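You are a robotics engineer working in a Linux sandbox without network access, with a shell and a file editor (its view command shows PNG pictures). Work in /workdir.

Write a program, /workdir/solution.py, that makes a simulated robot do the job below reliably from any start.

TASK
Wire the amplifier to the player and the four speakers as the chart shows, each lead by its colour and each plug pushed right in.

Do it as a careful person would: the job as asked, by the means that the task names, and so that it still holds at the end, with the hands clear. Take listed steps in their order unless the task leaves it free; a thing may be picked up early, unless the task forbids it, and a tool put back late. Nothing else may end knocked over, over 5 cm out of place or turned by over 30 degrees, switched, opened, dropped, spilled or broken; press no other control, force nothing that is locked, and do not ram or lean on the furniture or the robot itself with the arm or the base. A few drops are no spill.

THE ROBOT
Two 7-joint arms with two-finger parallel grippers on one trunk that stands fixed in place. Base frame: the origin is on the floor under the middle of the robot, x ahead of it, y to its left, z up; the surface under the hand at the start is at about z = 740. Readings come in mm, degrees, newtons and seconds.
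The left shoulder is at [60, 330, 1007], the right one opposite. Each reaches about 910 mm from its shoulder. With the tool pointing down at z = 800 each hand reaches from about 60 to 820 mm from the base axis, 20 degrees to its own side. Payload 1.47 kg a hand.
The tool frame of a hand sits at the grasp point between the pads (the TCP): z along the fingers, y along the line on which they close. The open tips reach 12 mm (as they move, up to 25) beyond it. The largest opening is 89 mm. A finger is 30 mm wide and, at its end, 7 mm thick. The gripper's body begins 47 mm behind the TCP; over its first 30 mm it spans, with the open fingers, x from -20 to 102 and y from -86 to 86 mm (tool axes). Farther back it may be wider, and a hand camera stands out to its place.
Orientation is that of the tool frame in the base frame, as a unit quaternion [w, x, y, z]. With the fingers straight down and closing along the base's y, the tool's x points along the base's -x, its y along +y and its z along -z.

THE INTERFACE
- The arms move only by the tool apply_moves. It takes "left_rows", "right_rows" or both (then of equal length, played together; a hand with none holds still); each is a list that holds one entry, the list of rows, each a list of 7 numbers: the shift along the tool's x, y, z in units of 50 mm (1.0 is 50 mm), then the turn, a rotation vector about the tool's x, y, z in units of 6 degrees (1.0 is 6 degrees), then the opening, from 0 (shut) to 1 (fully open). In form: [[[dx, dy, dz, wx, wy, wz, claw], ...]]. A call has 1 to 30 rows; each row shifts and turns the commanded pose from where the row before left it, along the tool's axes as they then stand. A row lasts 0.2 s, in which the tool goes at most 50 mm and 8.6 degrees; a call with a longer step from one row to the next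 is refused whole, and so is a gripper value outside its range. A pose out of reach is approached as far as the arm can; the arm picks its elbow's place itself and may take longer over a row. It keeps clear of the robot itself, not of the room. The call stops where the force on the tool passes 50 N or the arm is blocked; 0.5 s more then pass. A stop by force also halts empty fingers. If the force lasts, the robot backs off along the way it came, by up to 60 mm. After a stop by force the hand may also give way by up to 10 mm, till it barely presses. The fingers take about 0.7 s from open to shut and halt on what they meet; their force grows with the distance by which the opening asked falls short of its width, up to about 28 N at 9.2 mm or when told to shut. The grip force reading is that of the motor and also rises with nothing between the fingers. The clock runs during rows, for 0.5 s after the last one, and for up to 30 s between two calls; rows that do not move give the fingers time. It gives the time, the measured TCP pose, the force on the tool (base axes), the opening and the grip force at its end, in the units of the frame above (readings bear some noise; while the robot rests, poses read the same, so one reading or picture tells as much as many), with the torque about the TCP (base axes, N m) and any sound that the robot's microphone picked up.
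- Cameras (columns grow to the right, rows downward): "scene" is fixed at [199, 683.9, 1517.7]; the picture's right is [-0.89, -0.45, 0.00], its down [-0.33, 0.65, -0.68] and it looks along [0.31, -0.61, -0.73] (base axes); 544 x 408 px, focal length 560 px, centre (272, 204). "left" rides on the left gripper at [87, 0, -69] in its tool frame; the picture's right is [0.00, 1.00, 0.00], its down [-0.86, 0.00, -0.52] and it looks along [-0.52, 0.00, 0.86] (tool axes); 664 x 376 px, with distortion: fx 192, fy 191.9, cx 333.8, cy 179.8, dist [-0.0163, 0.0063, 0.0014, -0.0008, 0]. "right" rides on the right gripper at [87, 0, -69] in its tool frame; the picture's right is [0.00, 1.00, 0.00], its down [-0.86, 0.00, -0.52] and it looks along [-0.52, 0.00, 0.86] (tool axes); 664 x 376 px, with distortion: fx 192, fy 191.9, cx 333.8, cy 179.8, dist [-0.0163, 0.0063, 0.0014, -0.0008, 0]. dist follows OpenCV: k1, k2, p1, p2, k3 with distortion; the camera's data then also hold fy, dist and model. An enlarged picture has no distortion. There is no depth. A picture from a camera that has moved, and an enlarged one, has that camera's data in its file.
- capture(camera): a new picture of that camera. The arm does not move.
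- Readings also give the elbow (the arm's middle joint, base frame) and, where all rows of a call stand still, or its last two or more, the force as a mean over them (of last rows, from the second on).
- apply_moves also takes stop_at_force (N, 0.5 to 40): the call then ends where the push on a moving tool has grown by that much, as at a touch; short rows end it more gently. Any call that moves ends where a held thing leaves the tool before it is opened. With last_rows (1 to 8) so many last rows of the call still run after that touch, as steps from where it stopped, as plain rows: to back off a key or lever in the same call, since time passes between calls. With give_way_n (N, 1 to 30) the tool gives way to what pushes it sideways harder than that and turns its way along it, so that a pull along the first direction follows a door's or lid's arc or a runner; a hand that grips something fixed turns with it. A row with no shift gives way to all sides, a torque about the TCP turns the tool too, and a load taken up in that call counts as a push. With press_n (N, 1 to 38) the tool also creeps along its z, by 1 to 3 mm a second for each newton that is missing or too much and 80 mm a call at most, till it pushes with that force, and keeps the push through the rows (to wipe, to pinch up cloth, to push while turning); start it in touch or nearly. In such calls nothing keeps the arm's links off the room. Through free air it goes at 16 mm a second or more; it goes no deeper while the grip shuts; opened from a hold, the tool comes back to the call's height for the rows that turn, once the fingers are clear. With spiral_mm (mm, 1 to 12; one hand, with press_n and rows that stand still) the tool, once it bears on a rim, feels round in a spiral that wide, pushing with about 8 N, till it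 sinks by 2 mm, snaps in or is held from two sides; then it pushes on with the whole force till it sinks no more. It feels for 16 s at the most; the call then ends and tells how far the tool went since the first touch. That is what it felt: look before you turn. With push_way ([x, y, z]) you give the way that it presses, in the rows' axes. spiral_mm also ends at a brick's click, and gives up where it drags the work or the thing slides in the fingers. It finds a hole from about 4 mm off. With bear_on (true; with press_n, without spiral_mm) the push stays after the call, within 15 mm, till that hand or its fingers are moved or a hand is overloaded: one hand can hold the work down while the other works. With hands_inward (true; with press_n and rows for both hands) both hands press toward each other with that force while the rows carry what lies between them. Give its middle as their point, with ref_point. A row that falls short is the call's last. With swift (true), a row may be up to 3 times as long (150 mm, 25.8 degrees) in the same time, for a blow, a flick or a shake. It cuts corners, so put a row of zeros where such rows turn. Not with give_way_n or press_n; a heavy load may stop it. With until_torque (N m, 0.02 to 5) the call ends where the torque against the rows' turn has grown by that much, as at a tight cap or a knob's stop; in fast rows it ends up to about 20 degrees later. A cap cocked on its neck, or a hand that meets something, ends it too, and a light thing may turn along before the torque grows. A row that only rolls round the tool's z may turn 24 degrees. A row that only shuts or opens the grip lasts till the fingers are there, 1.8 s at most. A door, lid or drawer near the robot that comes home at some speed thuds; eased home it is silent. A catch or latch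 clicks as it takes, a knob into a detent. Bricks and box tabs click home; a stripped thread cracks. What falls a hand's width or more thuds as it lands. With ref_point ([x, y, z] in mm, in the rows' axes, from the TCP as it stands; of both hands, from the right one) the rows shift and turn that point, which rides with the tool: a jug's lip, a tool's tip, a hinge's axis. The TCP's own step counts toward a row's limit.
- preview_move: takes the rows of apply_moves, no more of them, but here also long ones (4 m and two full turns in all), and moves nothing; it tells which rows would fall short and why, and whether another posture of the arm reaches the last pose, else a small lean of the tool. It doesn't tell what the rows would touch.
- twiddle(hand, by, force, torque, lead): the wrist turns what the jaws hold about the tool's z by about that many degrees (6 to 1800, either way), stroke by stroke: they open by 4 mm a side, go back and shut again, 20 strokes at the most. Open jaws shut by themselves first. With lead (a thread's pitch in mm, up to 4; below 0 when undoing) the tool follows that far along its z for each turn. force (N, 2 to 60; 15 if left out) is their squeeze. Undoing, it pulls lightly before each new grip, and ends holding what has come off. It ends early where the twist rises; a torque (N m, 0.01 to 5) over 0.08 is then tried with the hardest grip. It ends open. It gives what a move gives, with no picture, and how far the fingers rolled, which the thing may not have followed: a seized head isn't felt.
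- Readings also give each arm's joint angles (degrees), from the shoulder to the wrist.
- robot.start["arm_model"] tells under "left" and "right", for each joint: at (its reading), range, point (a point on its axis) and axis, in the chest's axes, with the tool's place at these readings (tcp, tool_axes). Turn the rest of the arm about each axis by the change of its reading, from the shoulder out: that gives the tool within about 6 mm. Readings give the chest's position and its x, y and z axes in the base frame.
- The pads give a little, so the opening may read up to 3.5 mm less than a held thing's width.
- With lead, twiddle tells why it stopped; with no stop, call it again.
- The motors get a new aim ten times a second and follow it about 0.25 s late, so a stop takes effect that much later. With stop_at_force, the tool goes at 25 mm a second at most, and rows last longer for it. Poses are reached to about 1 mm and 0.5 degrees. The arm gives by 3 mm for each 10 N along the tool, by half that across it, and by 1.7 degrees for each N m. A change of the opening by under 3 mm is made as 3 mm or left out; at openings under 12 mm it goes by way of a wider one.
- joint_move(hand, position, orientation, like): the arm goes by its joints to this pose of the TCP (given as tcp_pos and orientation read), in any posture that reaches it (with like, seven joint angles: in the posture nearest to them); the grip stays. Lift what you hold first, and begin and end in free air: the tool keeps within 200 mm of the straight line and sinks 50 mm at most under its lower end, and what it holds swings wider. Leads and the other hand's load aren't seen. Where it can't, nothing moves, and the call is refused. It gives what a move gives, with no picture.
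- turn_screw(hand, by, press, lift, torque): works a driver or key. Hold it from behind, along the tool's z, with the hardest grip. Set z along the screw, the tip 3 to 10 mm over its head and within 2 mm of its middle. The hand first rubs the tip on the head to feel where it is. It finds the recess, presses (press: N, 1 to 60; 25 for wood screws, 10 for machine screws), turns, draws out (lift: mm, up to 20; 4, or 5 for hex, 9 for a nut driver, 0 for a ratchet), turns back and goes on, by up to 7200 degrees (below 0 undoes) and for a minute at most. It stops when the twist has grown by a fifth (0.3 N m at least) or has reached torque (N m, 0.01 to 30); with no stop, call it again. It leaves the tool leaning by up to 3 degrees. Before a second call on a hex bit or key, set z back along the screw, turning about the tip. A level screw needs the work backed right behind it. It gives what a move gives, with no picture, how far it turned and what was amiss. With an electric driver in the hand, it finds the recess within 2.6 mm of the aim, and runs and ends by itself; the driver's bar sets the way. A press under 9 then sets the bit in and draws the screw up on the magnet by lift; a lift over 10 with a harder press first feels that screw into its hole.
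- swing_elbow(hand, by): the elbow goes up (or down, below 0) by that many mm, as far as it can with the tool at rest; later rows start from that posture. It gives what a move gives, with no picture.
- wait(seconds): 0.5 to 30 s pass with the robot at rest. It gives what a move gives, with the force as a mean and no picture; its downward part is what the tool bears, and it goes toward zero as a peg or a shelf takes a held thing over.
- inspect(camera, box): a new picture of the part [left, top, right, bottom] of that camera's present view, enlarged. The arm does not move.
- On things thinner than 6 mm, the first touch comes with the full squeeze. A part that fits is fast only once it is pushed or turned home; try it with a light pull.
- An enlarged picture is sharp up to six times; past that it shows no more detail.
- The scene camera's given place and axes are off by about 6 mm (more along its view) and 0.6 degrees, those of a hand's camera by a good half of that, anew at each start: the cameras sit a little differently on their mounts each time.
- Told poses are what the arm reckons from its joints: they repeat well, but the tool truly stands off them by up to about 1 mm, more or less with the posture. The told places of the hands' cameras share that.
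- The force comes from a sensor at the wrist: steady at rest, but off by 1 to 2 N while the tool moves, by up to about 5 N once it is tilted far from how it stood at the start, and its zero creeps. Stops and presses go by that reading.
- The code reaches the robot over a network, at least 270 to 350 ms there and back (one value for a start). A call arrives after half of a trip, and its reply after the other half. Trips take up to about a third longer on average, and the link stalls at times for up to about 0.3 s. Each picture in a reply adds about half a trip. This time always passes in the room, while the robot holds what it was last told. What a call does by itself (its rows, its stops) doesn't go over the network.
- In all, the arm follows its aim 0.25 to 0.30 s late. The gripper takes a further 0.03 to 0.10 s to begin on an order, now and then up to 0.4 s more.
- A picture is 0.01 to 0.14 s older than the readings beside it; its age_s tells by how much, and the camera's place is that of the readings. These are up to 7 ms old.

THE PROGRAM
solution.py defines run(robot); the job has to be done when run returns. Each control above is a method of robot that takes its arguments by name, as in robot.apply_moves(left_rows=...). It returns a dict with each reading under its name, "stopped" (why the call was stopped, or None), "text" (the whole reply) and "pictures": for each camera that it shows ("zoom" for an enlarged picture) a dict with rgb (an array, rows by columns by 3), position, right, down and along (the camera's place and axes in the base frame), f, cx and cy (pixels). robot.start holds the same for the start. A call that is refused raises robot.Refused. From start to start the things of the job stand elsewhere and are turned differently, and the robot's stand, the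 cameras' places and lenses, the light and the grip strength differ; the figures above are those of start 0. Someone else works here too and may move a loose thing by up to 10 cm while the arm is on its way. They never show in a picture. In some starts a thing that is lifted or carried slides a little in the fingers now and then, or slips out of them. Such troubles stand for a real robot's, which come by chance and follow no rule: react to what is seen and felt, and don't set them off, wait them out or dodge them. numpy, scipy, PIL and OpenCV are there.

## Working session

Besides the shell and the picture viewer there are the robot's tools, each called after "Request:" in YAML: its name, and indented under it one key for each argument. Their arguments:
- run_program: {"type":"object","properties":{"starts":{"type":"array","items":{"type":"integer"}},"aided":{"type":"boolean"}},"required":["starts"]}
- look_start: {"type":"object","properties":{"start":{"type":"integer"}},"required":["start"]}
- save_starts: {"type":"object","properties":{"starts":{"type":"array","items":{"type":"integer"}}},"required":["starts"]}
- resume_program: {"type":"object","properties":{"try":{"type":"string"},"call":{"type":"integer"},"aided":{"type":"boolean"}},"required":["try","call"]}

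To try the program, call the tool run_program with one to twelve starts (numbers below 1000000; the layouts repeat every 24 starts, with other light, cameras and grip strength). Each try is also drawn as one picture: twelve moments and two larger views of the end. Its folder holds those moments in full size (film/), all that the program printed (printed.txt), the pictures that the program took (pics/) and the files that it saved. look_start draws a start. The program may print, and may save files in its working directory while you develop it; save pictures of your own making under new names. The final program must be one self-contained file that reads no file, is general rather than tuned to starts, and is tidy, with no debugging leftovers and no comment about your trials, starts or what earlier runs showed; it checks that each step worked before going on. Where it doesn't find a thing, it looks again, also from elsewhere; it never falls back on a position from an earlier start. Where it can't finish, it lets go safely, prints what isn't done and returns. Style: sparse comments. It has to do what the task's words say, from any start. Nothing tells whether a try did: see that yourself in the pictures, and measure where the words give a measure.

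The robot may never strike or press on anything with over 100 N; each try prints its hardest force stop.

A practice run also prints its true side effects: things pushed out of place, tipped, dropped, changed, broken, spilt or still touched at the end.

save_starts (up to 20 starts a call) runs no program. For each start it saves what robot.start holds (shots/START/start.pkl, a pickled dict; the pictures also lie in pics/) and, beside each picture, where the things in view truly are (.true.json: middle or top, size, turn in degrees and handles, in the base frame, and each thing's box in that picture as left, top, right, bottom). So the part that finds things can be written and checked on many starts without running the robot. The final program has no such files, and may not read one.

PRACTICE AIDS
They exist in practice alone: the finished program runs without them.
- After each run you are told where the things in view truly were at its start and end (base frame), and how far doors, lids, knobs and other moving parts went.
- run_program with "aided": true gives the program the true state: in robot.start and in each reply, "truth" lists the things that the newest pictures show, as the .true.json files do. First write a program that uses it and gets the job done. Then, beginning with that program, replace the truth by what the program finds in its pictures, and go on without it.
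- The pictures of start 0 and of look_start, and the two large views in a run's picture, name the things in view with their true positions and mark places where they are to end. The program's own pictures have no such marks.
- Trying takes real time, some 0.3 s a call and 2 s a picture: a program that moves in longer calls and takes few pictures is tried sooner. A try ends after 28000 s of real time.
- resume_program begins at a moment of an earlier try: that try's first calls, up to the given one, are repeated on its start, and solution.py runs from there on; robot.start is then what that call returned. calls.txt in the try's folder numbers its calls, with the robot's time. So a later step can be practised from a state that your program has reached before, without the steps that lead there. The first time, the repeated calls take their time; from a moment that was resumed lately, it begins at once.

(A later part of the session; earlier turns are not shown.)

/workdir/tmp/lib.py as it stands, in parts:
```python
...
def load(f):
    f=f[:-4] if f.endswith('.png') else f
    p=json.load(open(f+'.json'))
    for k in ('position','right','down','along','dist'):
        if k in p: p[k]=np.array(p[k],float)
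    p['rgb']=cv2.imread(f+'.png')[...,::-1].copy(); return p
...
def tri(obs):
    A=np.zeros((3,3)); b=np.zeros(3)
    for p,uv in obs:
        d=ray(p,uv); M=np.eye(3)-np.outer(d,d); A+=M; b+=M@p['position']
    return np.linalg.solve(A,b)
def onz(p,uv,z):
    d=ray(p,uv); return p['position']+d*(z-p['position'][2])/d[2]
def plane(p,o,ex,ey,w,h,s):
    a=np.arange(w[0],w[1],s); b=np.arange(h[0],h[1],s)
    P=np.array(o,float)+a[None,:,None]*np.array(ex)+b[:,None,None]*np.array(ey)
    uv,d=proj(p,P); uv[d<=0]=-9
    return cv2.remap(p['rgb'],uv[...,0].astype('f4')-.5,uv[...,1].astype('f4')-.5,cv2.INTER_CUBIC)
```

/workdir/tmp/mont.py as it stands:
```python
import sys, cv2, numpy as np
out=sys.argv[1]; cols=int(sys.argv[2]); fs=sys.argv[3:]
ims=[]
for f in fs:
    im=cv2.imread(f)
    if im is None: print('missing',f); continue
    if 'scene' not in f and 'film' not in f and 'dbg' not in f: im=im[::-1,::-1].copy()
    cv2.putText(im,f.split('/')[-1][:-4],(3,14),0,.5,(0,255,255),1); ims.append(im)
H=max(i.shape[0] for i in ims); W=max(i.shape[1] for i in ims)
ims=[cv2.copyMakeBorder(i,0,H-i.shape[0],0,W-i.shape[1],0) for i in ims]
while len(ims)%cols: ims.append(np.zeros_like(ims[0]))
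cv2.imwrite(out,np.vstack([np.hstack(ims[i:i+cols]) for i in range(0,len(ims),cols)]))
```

Request:
run_program:
  starts: [3]

```text
start 3: the program ran to its end; ended at 77 s after 63 calls; force stops 0; side effects: none; picture: runs/006_start3/film.png
truly, at the start (base frame, mm): white audio lead middle [317.0, 182.0, 743.0]; white jack plug middle [348.0, 87.0, 746.0], turned -172.0 degrees; white jack plug middle [312.0, 83.0, 746.0], turned -172.0 degrees; red audio lead middle [366.0, -54.0, 744.0]; red jack plug middle [426.0, 19.0, 746.0], turned -20.0 degrees; red jack plug middle [396.0, 47.0, 746.0], turned -27.0 degrees; green audio lead middle [233.0, 221.0, 743.0]; green jack plug middle [255.0, 125.0, 746.0], turned -177.0 degrees; green jack plug middle [219.0, 123.0, 746.0], turned -177.0 degrees; blue audio lead middle [388.0, 285.0, 743.0]; blue jack plug middle [410.0, 189.0, 746.0], turned -176.0 degrees; blue jack plug middle [374.0, 188.0, 746.0], turned -176.0 degrees; yellow audio lead middle [338.0, -103.0, 743.0]; yellow jack plug middle [353.0, 9.0, 746.0], turned -42.0 degrees; yellow jack plug middle [319.0, 7.0, 746.0], turned 2.0 degrees; purple audio lead middle [269.0, -186.0, 742.0]
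truly, at the end (base frame, mm): white audio lead middle [317.0, 182.0, 743.0]; white jack plug middle [348.0, 87.0, 746.0], turned -172.0 degrees; white jack plug middle [312.0, 83.0, 746.0], turned -172.0 degrees; red audio lead middle [366.0, -54.0, 744.0]; red jack plug middle [426.0, 19.0, 746.0], turned -20.0 degrees; red jack plug middle [396.0, 47.0, 746.0], turned -27.0 degrees; green audio lead middle [233.0, 221.0, 743.0]; green jack plug middle [255.0, 125.0, 746.0], turned -177.0 degrees; green jack plug middle [219.0, 123.0, 746.0], turned -177.0 degrees; blue audio lead middle [388.0, 285.0, 743.0]; blue jack plug middle [410.0, 189.0, 746.0], turned -176.0 degrees; blue jack plug middle [374.0, 188.0, 746.0], turned -176.0 degrees; yellow audio lead middle [338.0, -103.0, 743.0]; yellow jack plug middle [353.0, 9.0, 746.0], turned -42.0 degrees; yellow jack plug middle [319.0, 7.0, 746.0], turned 2.0 degrees; purple audio lead middle [269.0, -186.0, 742.0]
859.9] None [0.0, -0.1, 0.1] 26.8 42.6 [48.1, -21.5, -24.7, 155.7, -12.7, 44.9, -146.1]
wait {'seconds': 0.5} real 0.8 []
26.8
inspect {'camera': 'right', 'box': [182, 170, 482, 340]} real 0.8 ['zoom']
apply_moves {} real 0.7 []
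 -> [ 350. -200.  860.] [349.7, -200.1, 859.7] None [0.0, -0.2, 0.2] 12.1 45.6 [48.0, -21.8, -24.7, 155.9, -12.8, 44.9, -146.1]
wait {'seconds': 0.5} real 1.0 []
12.1
inspect {'camera': 'right', 'box': [182, 170, 482, 340]} real 0.7 ['zoom']
apply_moves {} real 1.1 []
 -> [ 350. -200.  860.] [349.9, -200.1, 861.1] None [0.1, -0.1, -0.1] 0.0 49.2 [47.8, -22.4, -24.6, 156.3, -13.0, 44.6, -145.9]
wait {'seconds': 0.5} real 0.9 []
0.0
inspect {'camera': 'right', 'box': [182, 170, 482, 340]} real 0.9 ['zoom']
apply_moves {} real 2.3 []
 -> [380.  60. 880.] [379.8, 59.2, 879.9] None [-0.1, 0.5, 0.2] 88.9 54.3 [69.8, 6.7, -56.2, 161.6, -59.6, -45.5, -159.3]
apply_moves {} real 1.1 []
 -> [ 430. -120.  900.] [429.9, -119.3, 898.9] None [0.3, 0.0, 0.1] 88.9 55.8 [53.9, -3.5, -24.0, 132.4, -1.9, 50.9, -148.8]
wait {'seconds': 0.5} real 1.0 []
inspect {'camera': 'left', 'box': [132, 100, 532, 326]} real 1.1 ['zoom']
apply_moves {} real 1.1 []
 -> [ 430. -120.  900.] [429.6, -120.2, 900.8] None [0.0, -0.2, -0.1] 26.8 59.2 [53.9, -4.0, -24.0, 132.6, -2.1, 51.0, -148.8]
wait {'seconds': 0.5} real 0.7 []
inspect {'camera': 'left', 'box': [132, 100, 532, 326]} real 1.1 ['zoom']
apply_moves {} real 0.9 []
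 -> [ 430. -120.  900.] [430.7, -119.8, 900.0] None [0.0, -0.2, -0.1] 12.1 62.4 [53.8, -3.7, -24.0, 132.4, -1.9, 50.9, -148.9]
wait {'seconds': 0.5} real 0.8 []
inspect {'camera': 'left', 'box': [132, 100, 532, 326]} real 1.1 ['zoom']
apply_moves {} real 2.2 []
 -> [ 430. -120.  900.] [430.7, -120.0, 899.9] None [0.1, -0.1, -0.1] 88.9 67.6 [48.5, -3.4, -18.7, 132.3, -1.7, 51.1, -58.8]
wait {'seconds': 0.5} real 1.0 []
inspect {'camera': 'left', 'box': [132, 100, 532, 326]} real 1.1 ['zoom']
apply_moves {} real 1.1 []
 -> [ 430. -120.  900.] [429.8, -119.4, 899.7] None [0.1, -0.1, 0.0] 26.4 71.1 [48.5, -3.7, -18.7, 132.7, -1.3, 50.7, -59.3]
wait {'seconds': 0.5} real 0.9 []
inspect {'camera': 'left', 'box': [132, 100, 532, 326]} real 1.2 ['zoom']
apply_moves {} real 1.1 []
 -> [ 430. -120.  900.] [430.3, -120.5, 900.8] None [0.2, -0.1, 0.0] 11.7 74.7 [48.4, -3.8, -18.8, 132.6, -1.3, 50.9, -59.4]
wait {'seconds': 0.5} real 0.8 []
inspect {'camera': 'left', 'box': [132, 100, 532, 326]} real 1.0 ['zoom']
capture {'camera': 'scene'} real 1.0 ['scene']
```

```bash
cd /workdir; grep -e "raw" runs/006_start3/printed.txt | cut -c1-150; cd runs/006_start3/pics; Z=($(ls *zoom.png)); echo ${Z[@]};  python3 /workdir/tmp/mont.py /workdir/tmp/m0.png 2 ${Z[0]} ${Z[3]} ${Z[5]} ${Z[6]} ${Z[8]} ${Z[10]}
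```

```text
  raw [0 0 0] [379.9, -50.1, 899.8] [-0.001, -0.001, 1.0, -0.001] None [0.0, 0.0, 0.0] 88.9 4.6
  raw [0 0 0] [379.9, -50.0, 899.8] [-0.001, -0.001, 1.0, -0.001] None [0.0, -0.1, 0.0] 88.9 5.7
  raw [0 0 0] [379.9, -50.1, 899.8] [-0.001, -0.001, 1.0, -0.001] None [-0.1, -0.1, 0.0] 88.9 6.9
  raw [0 0 0] [379.9, -50.1, 899.8] [-0.001, -0.001, 1.0, -0.001] None [0.0, -0.1, 0.0] 88.9 8.0
  raw [0.  0.5 0. ] [379.9, -50.1, 899.8] [-0.001, -0.001, 1.0, -0.001] None [0.0, -0.2, 0.0] 88.9 9.1
  raw [0.  0.5 0. ] [380.2, -48.5, 900.0] [-0.001, -0.001, 1.0, -0.001] None [0.0, -0.2, 0.0] 88.9 10.2
  raw [0.  0.5 0. ] [380.1, -48.7, 899.9] [-0.001, -0.001, 1.0, -0.001] None [0.0, -0.2, 0.0] 88.9 11.3
  raw [0.  0.5 0. ] [379.6, -48.1, 899.8] [-0.001, 0.0, 1.0, -0.001] None [0.0, -0.1, 0.0] 88.9 12.3
  raw [0.  0.5 0. ] [379.7, -48.0, 899.8] [-0.001, -0.001, 1.0, -0.001] None [0.0, -0.2, 0.0] 88.9 13.4
  raw [0.  0.5 0. ] [379.7, -48.0, 899.8] [-0.001, 0.0, 1.0, -0.001] None [-0.1, -0.1, 0.1] 88.9 14.5
  raw [ 0. -5.  0.] [380.3, -52.0, 899.8] [-0.001, 0.0, 1.0, -0.001] None [0.0, -0.2, 0.0] 88.9 15.6
  raw [ 0. -5.  0.] [380.2, -57.2, 900.0] [-0.001, -0.001, 1.0, -0.001] None [0.3, -0.3, 0.0] 88.9 16.6
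  raw [ 0. -5.  0.] [379.9, -62.5, 899.7] [-0.001, -0.001, 1.0, -0.001] None [-0.2, -0.3, 0.1] 88.9 17.8
  raw [ 0. -5.  0.] [380.0, -67.1, 899.9] [-0.001, -0.001, 1.0, -0.001] None [-0.1, -0.1, -0.1] 88.9 18.9
  raw [-10.   0.   0.] [390.2, -67.6, 900.0] [-0.001, 0.0, 1.0, -0.001] None [0.0, -0.2, 0.0] 88.9 20.4
  raw [-10.   0.   0.] [400.4, -67.8, 900.0] [-0.001, 0.0, 1.0, -0.001] None [0.0, -0.1, 0.0] 88.9 21.9
  raw [-10.   0.   0.] [410.6, -67.1, 899.9] [-0.001, 0.0, 1.0, -0.001] None [-0.1, -0.2, 0.0] 88.9 23.3
  raw [-10.   0.   0.] [419.8, -67.0, 899.8] [-0.001, 0.0, 1.0, -0.001] None [0.0, -0.2, -0.1] 88.9 24.8
  raw [10.  0.  0.] [409.8, -67.2, 900.0] [-0.001, -0.001, 1.0, -0.001] None [0.0, -0.3, 0.0] 88.9 26.0
  raw [10.  0.  0.] [399.5, -66.6, 899.8] [-0.001, -0.001, 1.0, -0.001] None [0.3, -0.1, 0.0] 88.9 27.4
  raw [10.  0.  0.] [389.7, -67.4, 900.2] [0.0, 0.0, 1.0, -0.001] None [0.2, -0.3, 0.3] 88.9 28.7
  raw [10.  0.  0.] [380.0, -67.7, 900.1] [-0.001, -0.001, 1.0, -0.001] None [0.1, -0.3, 0.0] 88.9 29.9
  raw [0.  0.  0.5] [380.2, -67.8, 900.2] [-0.001, -0.001, 1.0, -0.001] None [0.1, -0.3, 0.0] 88.9 31.0
  raw [0.  0.  0.5] [379.9, -66.9, 899.2] [-0.001, -0.001, 1.0, -0.001] None [0.1, -0.2, 0.0] 88.9 32.2
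  raw [0.  0.  0.5] [380.0, -67.0, 899.3] [-0.001, -0.001, 1.0, -0.001] None [0.1, -0.1, 0.2] 88.9 33.3
037_zoom.png 041_zoom.png 044_zoom.png 048_zoom.png 052_zoom.png 057_zoom.png 060_zoom.png 064_zoom.png 068_zoom.png 071_zoom.png 075_zoom.png
```

View /workdir/tmp/m0.png

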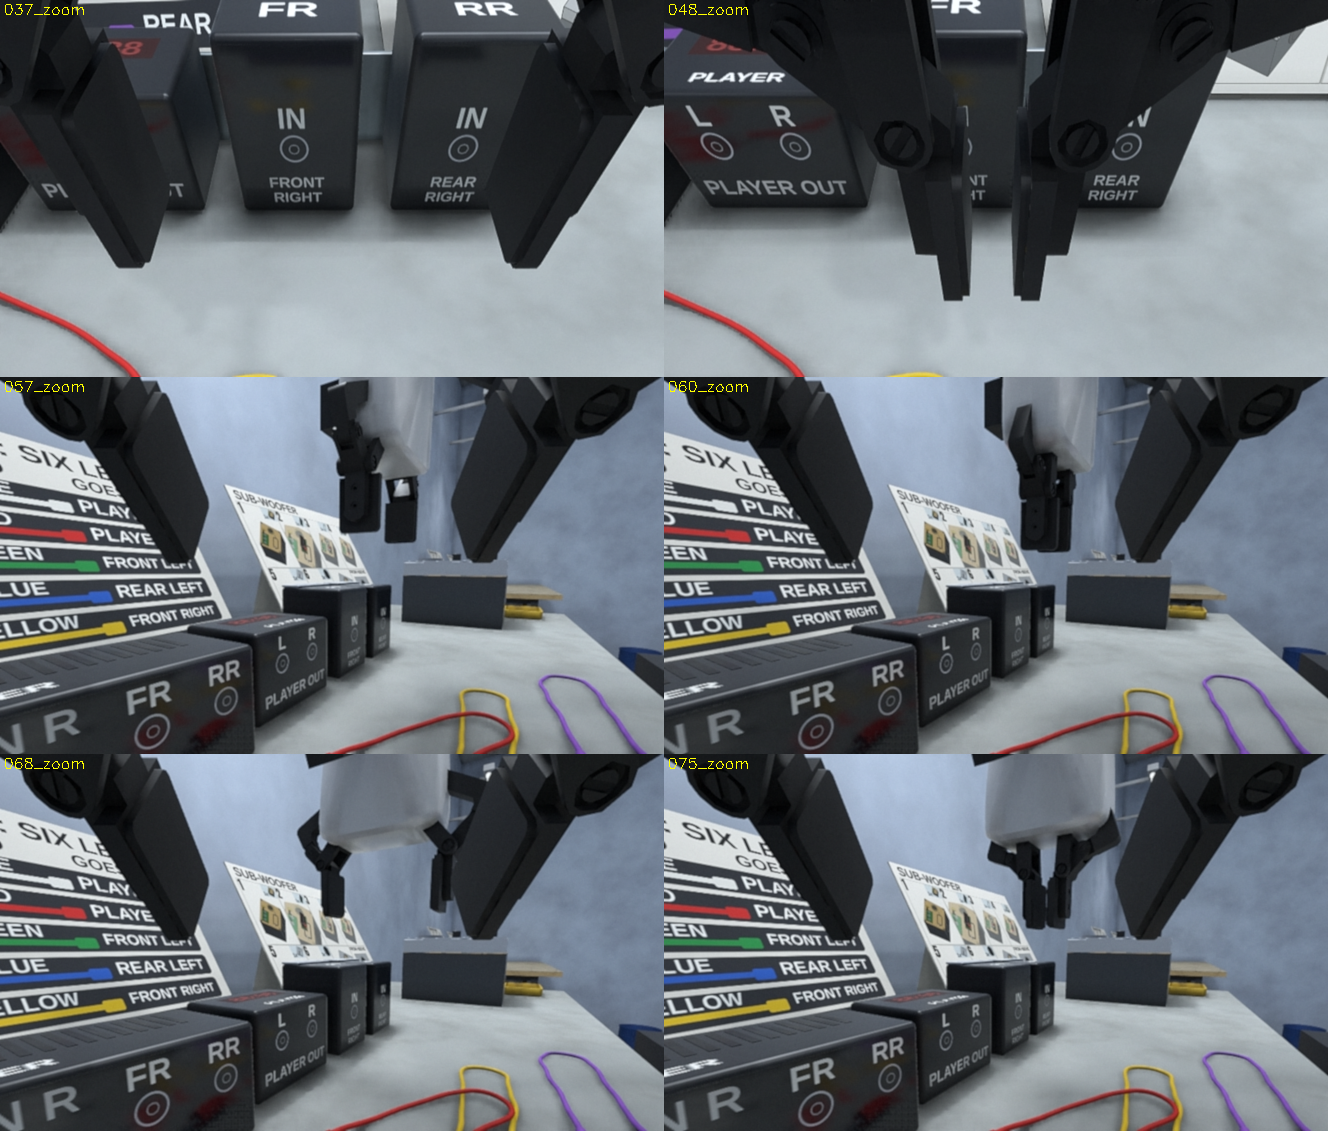

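```bash
cd /workdir; python3 - <<'E'
import sys; sys.path.insert(0,'tmp')
from lib import *
def grid(im,w,h,s,st=10):
    im=im[...,::-1].copy()
    im=np.clip(255*(im/255.)**.7,0,255).astype('u1')
    for a in range(int(np.ceil(w[0]/st))*st,int(w[1]),st):
        u=int((a-w[0])/s); cv2.line(im,(u,0),(u,6),(0,255,255)); 
        if a%20==0: cv2.putText(im,str(abs(a)),(u-10,18),0,.35,(0,255,255))
    for a in range(int(np.ceil(h[0]/st))*st,int(h[1]),st):
        u=int((a-h[0])/s); cv2.line(im,(0,u),(6,u),(0,255,255)); cv2.putText(im,str(abs(a)),(8,u+4),0,.35,(0,255,255))
    return im
s=.25
a=load('runs/004_start0/pics/019_zoom'); b=load('runs/006_start3/pics/037_zoom'); c=load('runs/005_start15/pics/003_zoom'); d=load('runs/005_start15/pics/006_zoom');e=load('runs/005_start15/pics/008_zoom')
F=lambda u,v:(664-u,377-v)
print('FL ring',tri([(c,F(335,242)),(d,F(1000-664,210)),(e,F(462,578-408))]))
print('top fl',tri([(c,F(262,210)),(d,F(923-664,125)),(e,F(401,505-408))]))
print('top fr',tri([(c,F(411,209)),(d,F(1086-664,125))]))
print('grey bl',tri([(c,F(272,70)),(d,F(935-664,29)),(e,F(359,426-408))]))
print('grey fl',tri([(c,F(268,106)),(d,F(932-664,50)),(e,F(372,448-408))]))
print('grey br',tri([(c,F(401,70)),(d,F(1070-664,30))]))
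print('grey fr',tri([(c,F(404,107)),(d,F(1073-664,51))]))
print('bot l',tri([(d,F(940-664,253)),(e,F(396,636-408))]),onz(d,F(940-664,253),740),onz(d,F(1057-664,253),740))
print('rail',onz(e,F(210,497-408),740),tri([(d,F(852-664,12)),(e,F(199,431-408))]))
for n,p,q in [('pin',(579,276),(1272,270)),('front',(561,274),(1252,268)),('rear',(516,269),(1200,264)),('boot',(499,267),(1183,262))]:
    print(n,onz(c,F(*p),746),onz(d,F(q[0]-664,q[1]),746))
w=(-300,20);h=(-830,-730)
i1=grid(plane(a,(486,0,0),(0,-1,0),(0,0,-1),w,h,s),w,h,s)
w=(-420,-300);h=(-850,-730)
i2=grid(plane(d,(377,0,0),(0,-1,0),(0,0,-1),w,h,s),w,h,s)
w=(-420,-300);h=(-480,-360)
i3=grid(plane(c,(0,0,840),(0,-1,0),(-1,0,0),w,h,s),w,h,s)
o=np.zeros((880,1280,3),'u1'); o[:400]=i1; o[400:,:480]=i2; o[400:,480:960]=i3
cv2.imwrite('tmp/m0.png',o)
E
```

```text
FL ring [373.30981329 354.13493826 783.72941744]
top fl [380.40954712 391.05650703 833.6644323 ]
top fr [375.13710585 319.03182026 838.2577759 ]
grey bl [451.55840162 388.96412629 841.80888762]
grey fl [430.19479786 389.51520713 840.2995668 ]
grey br [453.22561072 317.06993327 840.32660875]
grey fr [428.02148463 318.39905214 842.30067859]
bot l [374.60749736 388.95001443 742.48409348] [375.29043459 389.2634126  740.        ] [375.66134236 318.78593725 740.        ]
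rail [568.75638233 473.82315258 740.        ] [566.06383227 470.14952581 798.01556156]
pin [361.53961527 199.46577266 746.        ] [360.76316177 198.50529726 746.        ]
front [362.71864527 210.51802685 746.        ] [362.02876392 209.39902608 746.        ]
rear [365.69113015 238.38216808 746.        ] [364.55044638 238.32865315 746.        ]
boot [366.8912789 248.9824083 746.       ] [365.85054022 247.73187411 746.        ]
```

View /workdir/tmp/m0.png

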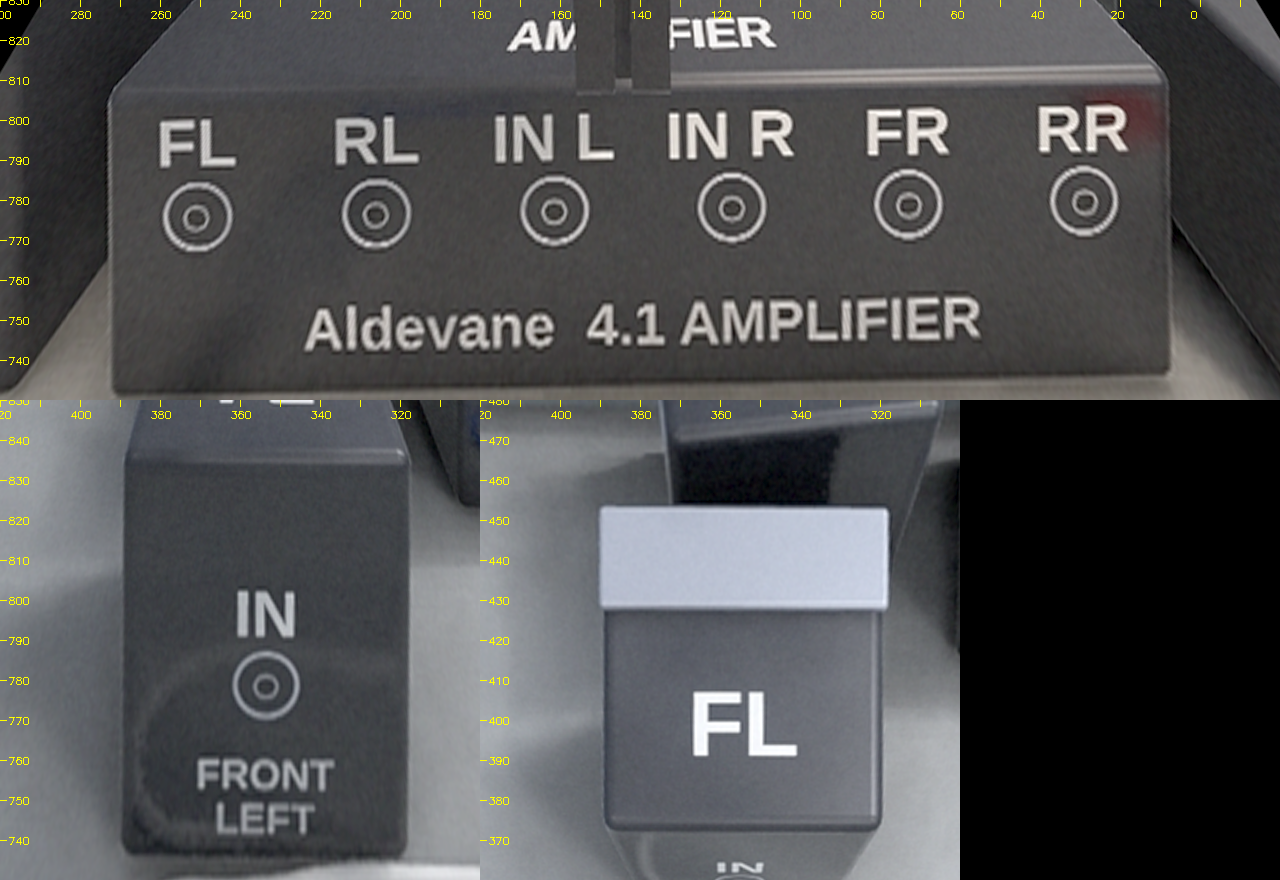

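```bash
cd /workdir; cat > tmp/base.py <<'E'
import numpy as np, time, os, pickle, cv2
from scipy.spatial.transform import Rotation as Rot
from scipy.optimize import minimize
from scipy.ndimage import map_coordinates

def rot(q): return Rot.from_quat([q[1],q[2],q[3],q[0]]).as_matrix()
DOWN=np.diag([-1.,1,-1])
def ori(yaw=0,pitch=0):
    return Rot.from_euler('z',yaw,degrees=True).as_matrix()@Rot.from_euler('y',-pitch,degrees=True).as_matrix()@DOWN
def proj(p,P):
    d=np.asarray(P,float)-p['position']; z=d@p['along']
    return np.stack([p['f']*(d@p['right'])/z+p['cx'],p['f']*(d@p['down'])/z+p['cy']],-1)
def samp(g,uv): return map_coordinates(g,[uv[...,1]-.5,uv[...,0]-.5],order=1,mode='nearest')
def ringfit(p,c,yaw=0,span=8):
    g=cv2.GaussianBlur(p['rgb'].mean(2).astype('f4'),(0,0),1)
    t=np.linspace(0,2*np.pi,40,endpoint=False); ey=np.array([-np.sin(yaw),np.cos(yaw),0]); ez=np.array([0,0,1.])
    U=np.cos(t)[:,None]*ey+np.sin(t)[:,None]*ez
    def sc(C):
        v=[samp(g,proj(p,C[...,None,:]+r*U)) for r in (6.5,8.1,9.7)]
        return np.clip(v[1]-np.maximum(v[0],v[2]),-10,30).mean(-1)
    a=np.arange(-span,span,.4); C=np.array(c,float)+a[:,None,None]*ey+a[None,:,None]*ez
    s=sc(C); i=np.unravel_index(s.argmax(),s.shape); return C[i],s[i]
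def tri(obs):
    A=np.zeros((3,3)); b=np.zeros(3)
    for o,P in obs:
        d=(P-o)/np.linalg.norm(P-o); M=np.eye(3)-np.outer(d,d); A+=M; b+=M@o
    return np.linalg.solve(A,b)
class B:
    def __init__(s,robot):
        s.r=robot; s.st=dict(robot.start); s.claw={h:s.st[h+'_grip_width']/88.9 if s.st[h+'_grip_width']>13 else 0. for h in ('left','right')}; s.cmd={h:s.pose(h) for h in s.claw}
    def pose(s,h): return np.array(s.st[h+'_tcp_pos']),rot(s.st[h+'_orientation'])
    def call(s,name,**k):
        r=getattr(s.r,name)(**k); s.st.update({a:b for a,b in r.items() if a!='pictures'})
        return r
    def go(s,h,p=None,R=None,claw=None,step=40,rest=0,**k):
        p0,R0=s.cmd[h]; R=R0 if R is None else R; p=p0 if p is None else np.array(p,float)
        if claw is not None: s.claw[h]=claw
        w=Rot.from_matrix(R0.T@R).as_rotvec()
        n=int(max(1,np.ceil(np.linalg.norm(p-p0)/step),np.ceil(np.degrees(np.linalg.norm(w))/8)))
        rows=[]; Rc=R0
        for i in range(n):
            rows.append([*(Rc.T@(p-p0)/n/50),*(np.degrees(w)/n/6),min(1,s.claw[h])]); Rc=Rc@Rot.from_rotvec(w/n).as_matrix()
        rows+=[[0]*6+[min(1,s.claw[h])]]*rest
        t=time.time()
        r=s.call('apply_moves',**{h+'_rows':[[list(map(float,x)) for x in rows]]},**k)
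        odd=[l for l in r['text'].split('\n') if not l.startswith(('left_','right_','chest','time_s')) and 'allow a turn' not in l]
        s.cmd[h]=s.pose(h) if r['stopped'] or 'out of reach' in r['text'] or 'press_n' in k else (p,R)
        print(' ->',h,np.round(p,1),r[h+'_tcp_pos'],r[h+'_ft_force'],r[h+'_grip_width'],r[h+'_grasp_force'],r['time_s'],'%.1f'%(time.time()-t),np.round(r[h+'_joint angles']).astype(int),odd)
        return r
    def zoom(s,h,box=(0,0,664,376)): return s.call('inspect',camera=h,box=list(box))['pictures']['zoom']
E
cat tmp/base.py > solution.py; cat >> solution.py <<'E'
def run(robot):
    b=B(robot); h='right'
    b.go('left',[350,450,1000],ori())
    b.go(h,[400,140,900],ori(),claw=0)
    b.go(h,[450,140,812]); b.go(h,[490,140,812],stop_at_force=8,step=5); b.go(h,[440,140,812])
    b.go(h,[440,140,775]); b.go(h,[440,140,755],stop_at_force=3,step=2); b.go(h,[440,140,830])
    d=np.array([np.cos(np.radians(-99)),np.sin(np.radians(-99)),0]); c=np.array([351,89,0.])-6.5*d
    b.go(h,c+[0,0,820],ori(-99),claw=.3); b.zoom(h,(232,150,432,320))
    b.go(h,c+[0,0,767],stop_at_force=4,step=10); b.zoom(h,(277,215,387,310))
    b.go(h,claw=0,rest=3); b.zoom(h,(277,215,387,310))
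    b.go(h,c+[0,0,830]); b.zoom(h,(277,215,387,310))
    b.go(h,[415,206,803],ori()); b.zoom(h); p1=b.zoom(h,(277,200,387,310)); b.call('capture',camera='scene')
    c1,s1=ringfit(p1,[486,206,782],span=12); print(c1,s1)
    b.go(h,[445,206,803]); p2=b.zoom(h,(277,215,387,310))
    c2,s2=ringfit(p2,[486,206,782],span=12); print(c2,s2)
    print(tri([(p1['position'],c1),(p2['position'],c2)]))
E
```

```text
(no output)
```

Request:
run_program:
  starts: [0]
  aided: true

```text
start 0: the program ran to its end; ended at 33 s after 22 calls; force stops 0; side effects: wi blue lead b is still touched; picture: runs/007_start0/film.png
truly, at the start (base frame, mm): white audio lead middle [344.0, 271.0, 743.0]; white jack plug middle [361.0, 181.0, 746.0], turned 170.0 degrees; white jack plug middle [320.0, 167.0, 746.0], turned -2.0 degrees; red audio lead middle [380.0, -115.0, 743.0]; red jack plug middle [420.0, -23.0, 746.0], turned -14.0 degrees; red jack plug middle [385.0, -15.0, 746.0], turned 167.0 degrees; green audio lead middle [307.0, 281.0, 744.0]; green jack plug middle [279.0, 187.0, 746.0], turned 154.0 degrees; green jack plug middle [247.0, 203.0, 746.0], turned 152.0 degrees; blue audio lead middle [388.0, 181.0, 743.0]; blue jack plug middle [387.0, 84.0, 746.0], turned 171.0 degrees; blue jack plug middle [351.0, 89.0, 746.0], turned -9.0 degrees; yellow audio lead middle [261.0, 5.0, 744.0]; yellow jack plug middle [273.0, 114.0, 746.0], turned -177.0 degrees; yellow jack plug middle [237.0, 114.0, 746.0], turned -1.0 degrees; purple audio lead middle [292.0, -102.0, 742.0]
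truly, at the end (base frame, mm): white audio lead middle [343.0, 271.0, 743.0]; white jack plug middle [361.0, 179.0, 746.0], turned -8.0 degrees; white jack plug middle [320.0, 167.0, 746.0], turned -3.0 degrees; red audio lead middle [380.0, -115.0, 743.0]; red jack plug middle [420.0, -23.0, 746.0], turned -14.0 degrees; red jack plug middle [385.0, -15.0, 746.0], turned 167.0 degrees; green audio lead middle [307.0, 281.0, 744.0]; green jack plug middle [279.0, 187.0, 746.0], turned 154.0 degrees; green jack plug middle [247.0, 203.0, 746.0], turned 152.0 degrees; blue audio lead middle [366.0, 230.0, 753.0]; blue jack plug middle [382.0, 135.0, 746.0], turned -171.0 degrees; blue jack plug middle [451.0, 206.0, 781.0], turned -77.0 degrees; yellow audio lead middle [261.0, 5.0, 744.0]; yellow jack plug middle [273.0, 114.0, 746.0], turned -177.0 degrees; yellow jack plug middle [237.0, 114.0, 746.0], turned -1.0 degrees; purple audio lead middle [292.0, -102.0, 742.0]
 -> left [ 350.  450. 1000.] [349.6, 450.2, 998.7] [-0.1, -0.1, 0.1] 88.8 0.0 2.0 1.3 [  55  -65  -51  137  -45   95 -157] []
 -> right [400. 140. 900.] [400.2, 140.0, 900.1] [-0.1, 0.2, 0.2] 0.0 22.8 4.2 1.5 [  44   25   11   95   -6   60 -122] []
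 -> right [450. 140. 812.] [449.5, 139.0, 811.3] [-0.2, -0.2, -0.1] 0.0 22.2 5.9 1.2 [  42   37   10   91   -8   52 -125] []
 -> right [490. 140. 812.] [471.1, 139.7, 811.5] [-1.2, -0.4, 0.1] 0.0 22.2 8.1 2.3 [  42   40    8   86   -6   54 -128] ["stopped in row 7 (right hand): the force on the tool changed by as much as was asked; the commanded pose now lies on the row's line, as far along as the tool got"]
 -> right [440. 140. 812.] [439.7, 139.6, 812.1] [-0.1, 0.3, -0.1] 0.0 21.4 9.3 1.2 [  44   36    9   94   -7   51 -125] []
 -> right [440. 140. 775.] [439.8, 139.1, 774.2] [0.1, -0.1, 0.1] 0.0 21.8 10.5 0.9 [  44   40    9   94   -8   47 -124] []
 -> right [440. 140. 755.] [440.0, 139.3, 765.3] [-0.1, -0.2, 0.4] 0.0 21.6 12.8 1.8 [  44   41    9   94   -8   46 -124] ["stopped in row 7 (right hand): the force on the tool changed by as much as was asked; the commanded pose now lies on the row's line, as far along as the tool got"]
 -> right [440. 140. 830.] [440.6, 140.1, 830.8] [0.0, -0.2, 0.4] 0.0 22.3 14.2 1.3 [  42   34   10   93   -7   53 -124] []
 -> right [352.   95.4 820. ] [352.5, 95.3, 820.2] [0.0, -0.3, 0.2] 26.8 0.0 17.8 2.2 [ 60  20  -5 117   2  43 -27] []
 -> right [352.   95.4 767. ] [351.6, 95.8, 766.7] [0.0, -0.1, -0.1] 26.8 0.1 21.2 2.0 [ 60  26  -4 118   3  36 -28] []
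 -> right [352.   95.4 767. ] [351.8, 95.8, 767.1] [0.1, -0.1, 0.0] 12.0 27.2 23.6 1.9 [ 60  26  -4 118   3  36 -28] []
 -> right [352.   95.4 830. ] [351.1, 95.5, 829.6] [0.2, -0.1, -0.5] 12.0 28.3 25.4 2.6 [ 59  19  -4 117   2  44 -27] []
 -> right [415. 206. 803.] [416.3, 206.2, 802.4] [0.2, -0.1, -0.2] 12.0 28.1 29.4 8.2 [  48   45   11   80  -10   56 -118] []
[486.  205.6 783.2] 14.845642
 -> right [445. 206. 803.] [445.5, 205.9, 802.0] [0.0, -0.3, -0.3] 12.0 27.9 32.2 2.7 [  47   48   11   74  -10   59 -120] []
[486.  205.6 783.6] 13.387131
[489.10674146 205.59777659 781.46165711]
```

```bash
cd /workdir/runs/007_start0/pics; python3 /workdir/tmp/mont.py /workdir/tmp/m0.png 2 *zoom.png $(ls *scene.png | tail -1)
```

```text
(no output)
```

View /workdir/tmp/m0.png

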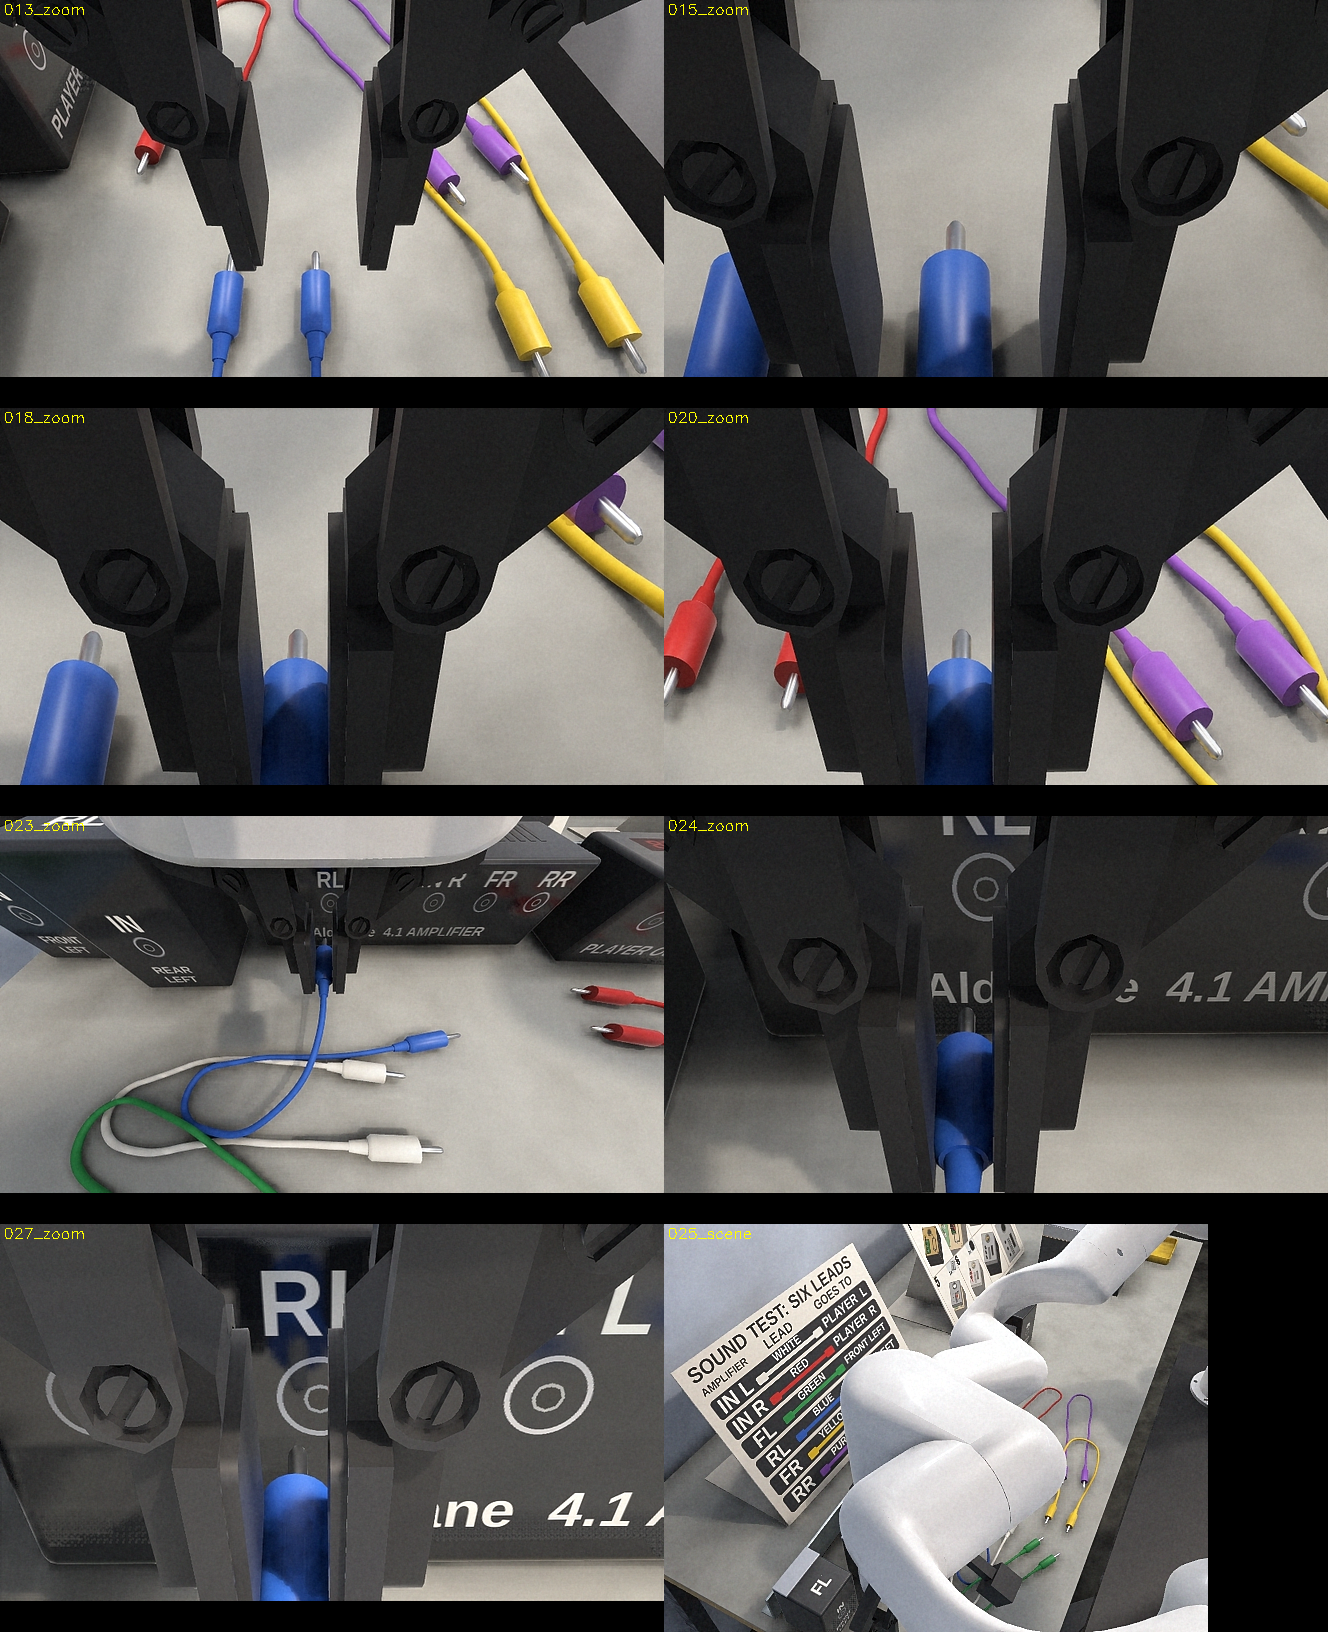

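```bash
cd /workdir; cat tmp/base.py > solution.py; cat >> solution.py <<'E'
def run(robot):
    b=B(robot); h='right'; b.claw[h]=0
    b.go(h,[450,202.4,802.5],ori(),rest=2); p2=b.zoom(h,(277,235,387,330))
    for x in np.arange(453,471,1.5):
        r=b.go(h,[x,202.4,802.5],rest=3)
        if abs(r['right_ft_force'][0])>34: break
        if x in (456,462): b.zoom(h,(277,235,387,330))
    b.zoom(h,(277,235,387,330))
    b.go(h,[x-4,202.4,802.5],rest=3)
    b.go(h,claw=.25,rest=3); b.zoom(h,(277,235,387,330))
    b.go(h,[x-4,202.4,860]); b.zoom(h,(232,150,432,320))
    b.go(h,[560,202.4,890]); b.zoom(h,(277,20,387,120))
    b.go(h,[380,202.4,950],claw=1); b.zoom(h)
E
```

```text
(no output)
```

Request:
resume_program:
  try: "007_start0"
  call: 22
  aided: true

```text
start 0: the program ran to its end; ended at 68 s after 26 calls; force stops 0; side effects: none; picture: runs/008_start0/film.png
truly, at the start (base frame, mm): white audio lead middle [344.0, 271.0, 743.0]; white jack plug middle [361.0, 181.0, 746.0], turned 170.0 degrees; white jack plug middle [320.0, 167.0, 746.0], turned -2.0 degrees; red audio lead middle [380.0, -115.0, 743.0]; red jack plug middle [420.0, -23.0, 746.0], turned -14.0 degrees; red jack plug middle [385.0, -15.0, 746.0], turned 167.0 degrees; green audio lead middle [307.0, 281.0, 744.0]; green jack plug middle [279.0, 187.0, 746.0], turned 154.0 degrees; green jack plug middle [247.0, 203.0, 746.0], turned 152.0 degrees; blue audio lead middle [388.0, 181.0, 743.0]; blue jack plug middle [387.0, 84.0, 746.0], turned 171.0 degrees; blue jack plug middle [351.0, 89.0, 746.0], turned -9.0 degrees; yellow audio lead middle [261.0, 5.0, 744.0]; yellow jack plug middle [273.0, 114.0, 746.0], turned -177.0 degrees; yellow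 jack plug middle [237.0, 114.0, 746.0], turned -1.0 degrees; purple audio lead middle [292.0, -102.0, 742.0]
truly, at the end (base frame, mm): white audio lead middle [343.0, 270.0, 743.0]; white jack plug middle [361.0, 179.0, 746.0], turned 174.0 degrees; white jack plug middle [320.0, 167.0, 746.0], turned -3.0 degrees; red audio lead middle [380.0, -115.0, 743.0]; red jack plug middle [420.0, -23.0, 746.0], turned -14.0 degrees; red jack plug middle [385.0, -15.0, 746.0], turned 167.0 degrees; green audio lead middle [306.0, 282.0, 744.0]; green jack plug middle [278.0, 187.0, 746.0], turned 155.0 degrees; green jack plug middle [247.0, 203.0, 746.0], turned 152.0 degrees; blue audio lead middle [369.0, 227.0, 746.0]; blue jack plug middle [383.0, 134.0, 746.0], turned -174.0 degrees; blue jack plug middle [458.0, 191.0, 747.0], turned 14.0 degrees; yellow audio lead middle [261.0, 5.0, 744.0]; yellow jack plug middle [273.0, 114.0, 746.0], turned -177.0 degrees; yellow jack plug middle [237.0, 114.0, 746.0], turned -1.0 degrees; purple audio lead middle [292.0, -102.0, 742.0]
 -> right [450.  202.4 802.5] [450.2, 202.7, 802.2] [-0.1, 0.0, -0.1] 12.0 28.0 34.1 3.1 [  46   48   11   74  -10   59 -121] []
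 -> right [453.  202.4 802.5] [452.7, 203.2, 802.2] [0.0, -0.2, 0.0] 12.0 27.4 36.3 2.9 [  46   49   11   73  -10   59 -121] []
 -> right [454.5 202.4 802.5] [454.1, 202.8, 802.3] [-0.8, 0.1, 0.1] 12.0 27.5 38.0 3.0 [  46   49   11   73  -10   59 -121] []
 -> right [456.  202.4 802.5] [454.2, 203.1, 802.2] [-4.0, -1.1, 0.6] 12.0 28.1 39.7 2.7 [  46   49   11   72  -10   60 -121] []
 -> right [457.5 202.4 802.5] [454.3, 203.1, 802.3] [-5.3, -0.9, 0.2] 12.0 27.9 41.8 2.5 [  46   50   11   72  -10   60 -122] []
 -> right [459.  202.4 802.5] [454.2, 203.6, 801.6] [-6.7, -0.9, 0.8] 12.0 28.6 43.5 2.7 [  46   50   11   72  -10   60 -122] []
 -> right [460.5 202.4 802.5] [454.3, 203.8, 801.5] [-8.3, -2.1, 1.5] 12.0 28.0 45.2 2.1 [  46   50   11   71  -10   60 -122] []
 -> right [462.  202.4 802.5] [454.3, 204.0, 801.4] [-9.8, -2.1, 1.8] 12.0 27.7 46.9 2.5 [  46   50   12   71  -10   60 -122] []
 -> right [463.5 202.4 802.5] [454.6, 204.8, 800.8] [-13.0, -3.2, 2.2] 12.0 27.6 49.0 3.3 [  46   50   12   71  -10   61 -122] []
 -> right [465.  202.4 802.5] [454.7, 205.1, 800.7] [-14.6, -4.0, 2.2] 12.0 27.4 50.7 2.5 [  46   51   12   70  -10   61 -122] []
 -> right [466.5 202.4 802.5] [454.7, 205.3, 800.6] [-16.3, -4.2, 2.7] 12.0 28.4 52.4 2.2 [  46   51   12   70   -9   61 -122] []
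 -> right [468.  202.4 802.5] [454.7, 205.3, 800.5] [-17.8, -4.4, 3.0] 12.0 27.8 54.1 2.5 [  46   51   12   70   -9   61 -122] []
 -> right [469.5 202.4 802.5] [454.7, 205.4, 800.5] [-19.5, -4.8, 3.6] 12.0 27.4 55.8 2.3 [  46   51   12   69   -9   62 -123] []
 -> right [465.5 202.4 802.5] [454.6, 205.5, 800.3] [-14.7, -3.2, 1.8] 12.0 28.0 57.9 2.8 [  46   51   12   70  -10   61 -122] []
 -> right [465.5 202.4 802.5] [454.6, 205.4, 800.3] [0.1, -0.2, 0.1] 22.4 0.0 60.2 2.5 [  46   51   12   70  -10   61 -122] []
 -> right [465.5 202.4 860. ] [465.6, 202.2, 859.8] [0.3, 0.3, 0.1] 22.4 0.0 62.0 0.8 [  45   47   12   67   -9   67 -123] []
 -> right [560.  202.4 890. ] [534.9, 201.7, 881.0] [0.2, 0.1, -0.1] 22.4 0.0 64.1 1.0 [  46   70   10   21   -9   89 -130] ['right hand out of reach, approached as far as the arm can: row 3 (row 3: the arm is stretched; short by 27.0 mm and 0.0 degrees)']
 -> right [380.  202.4 950. ] [379.5, 203.2, 949.0] [0.1, 0.1, 0.0] 88.8 0.1 67.4 1.6 [  51   32   11   77   -6   72 -118] []
```

```bash
cd /workdir/runs/008_start0/pics; ls; python3 /workdir/tmp/mont.py /workdir/tmp/m0.png 2 $(ls *zoom.png | head -6)
```

```text
028_zoom.json
028_zoom.png
030_zoom.json
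030_zoom.png
036_zoom.json
036_zoom.png
042_zoom.json
042_zoom.png
050_zoom.json
050_zoom.png
053_zoom.json
053_zoom.png
056_zoom.json
056_zoom.png
058_zoom.json
058_zoom.png
061_zoom.json
061_zoom.png
```

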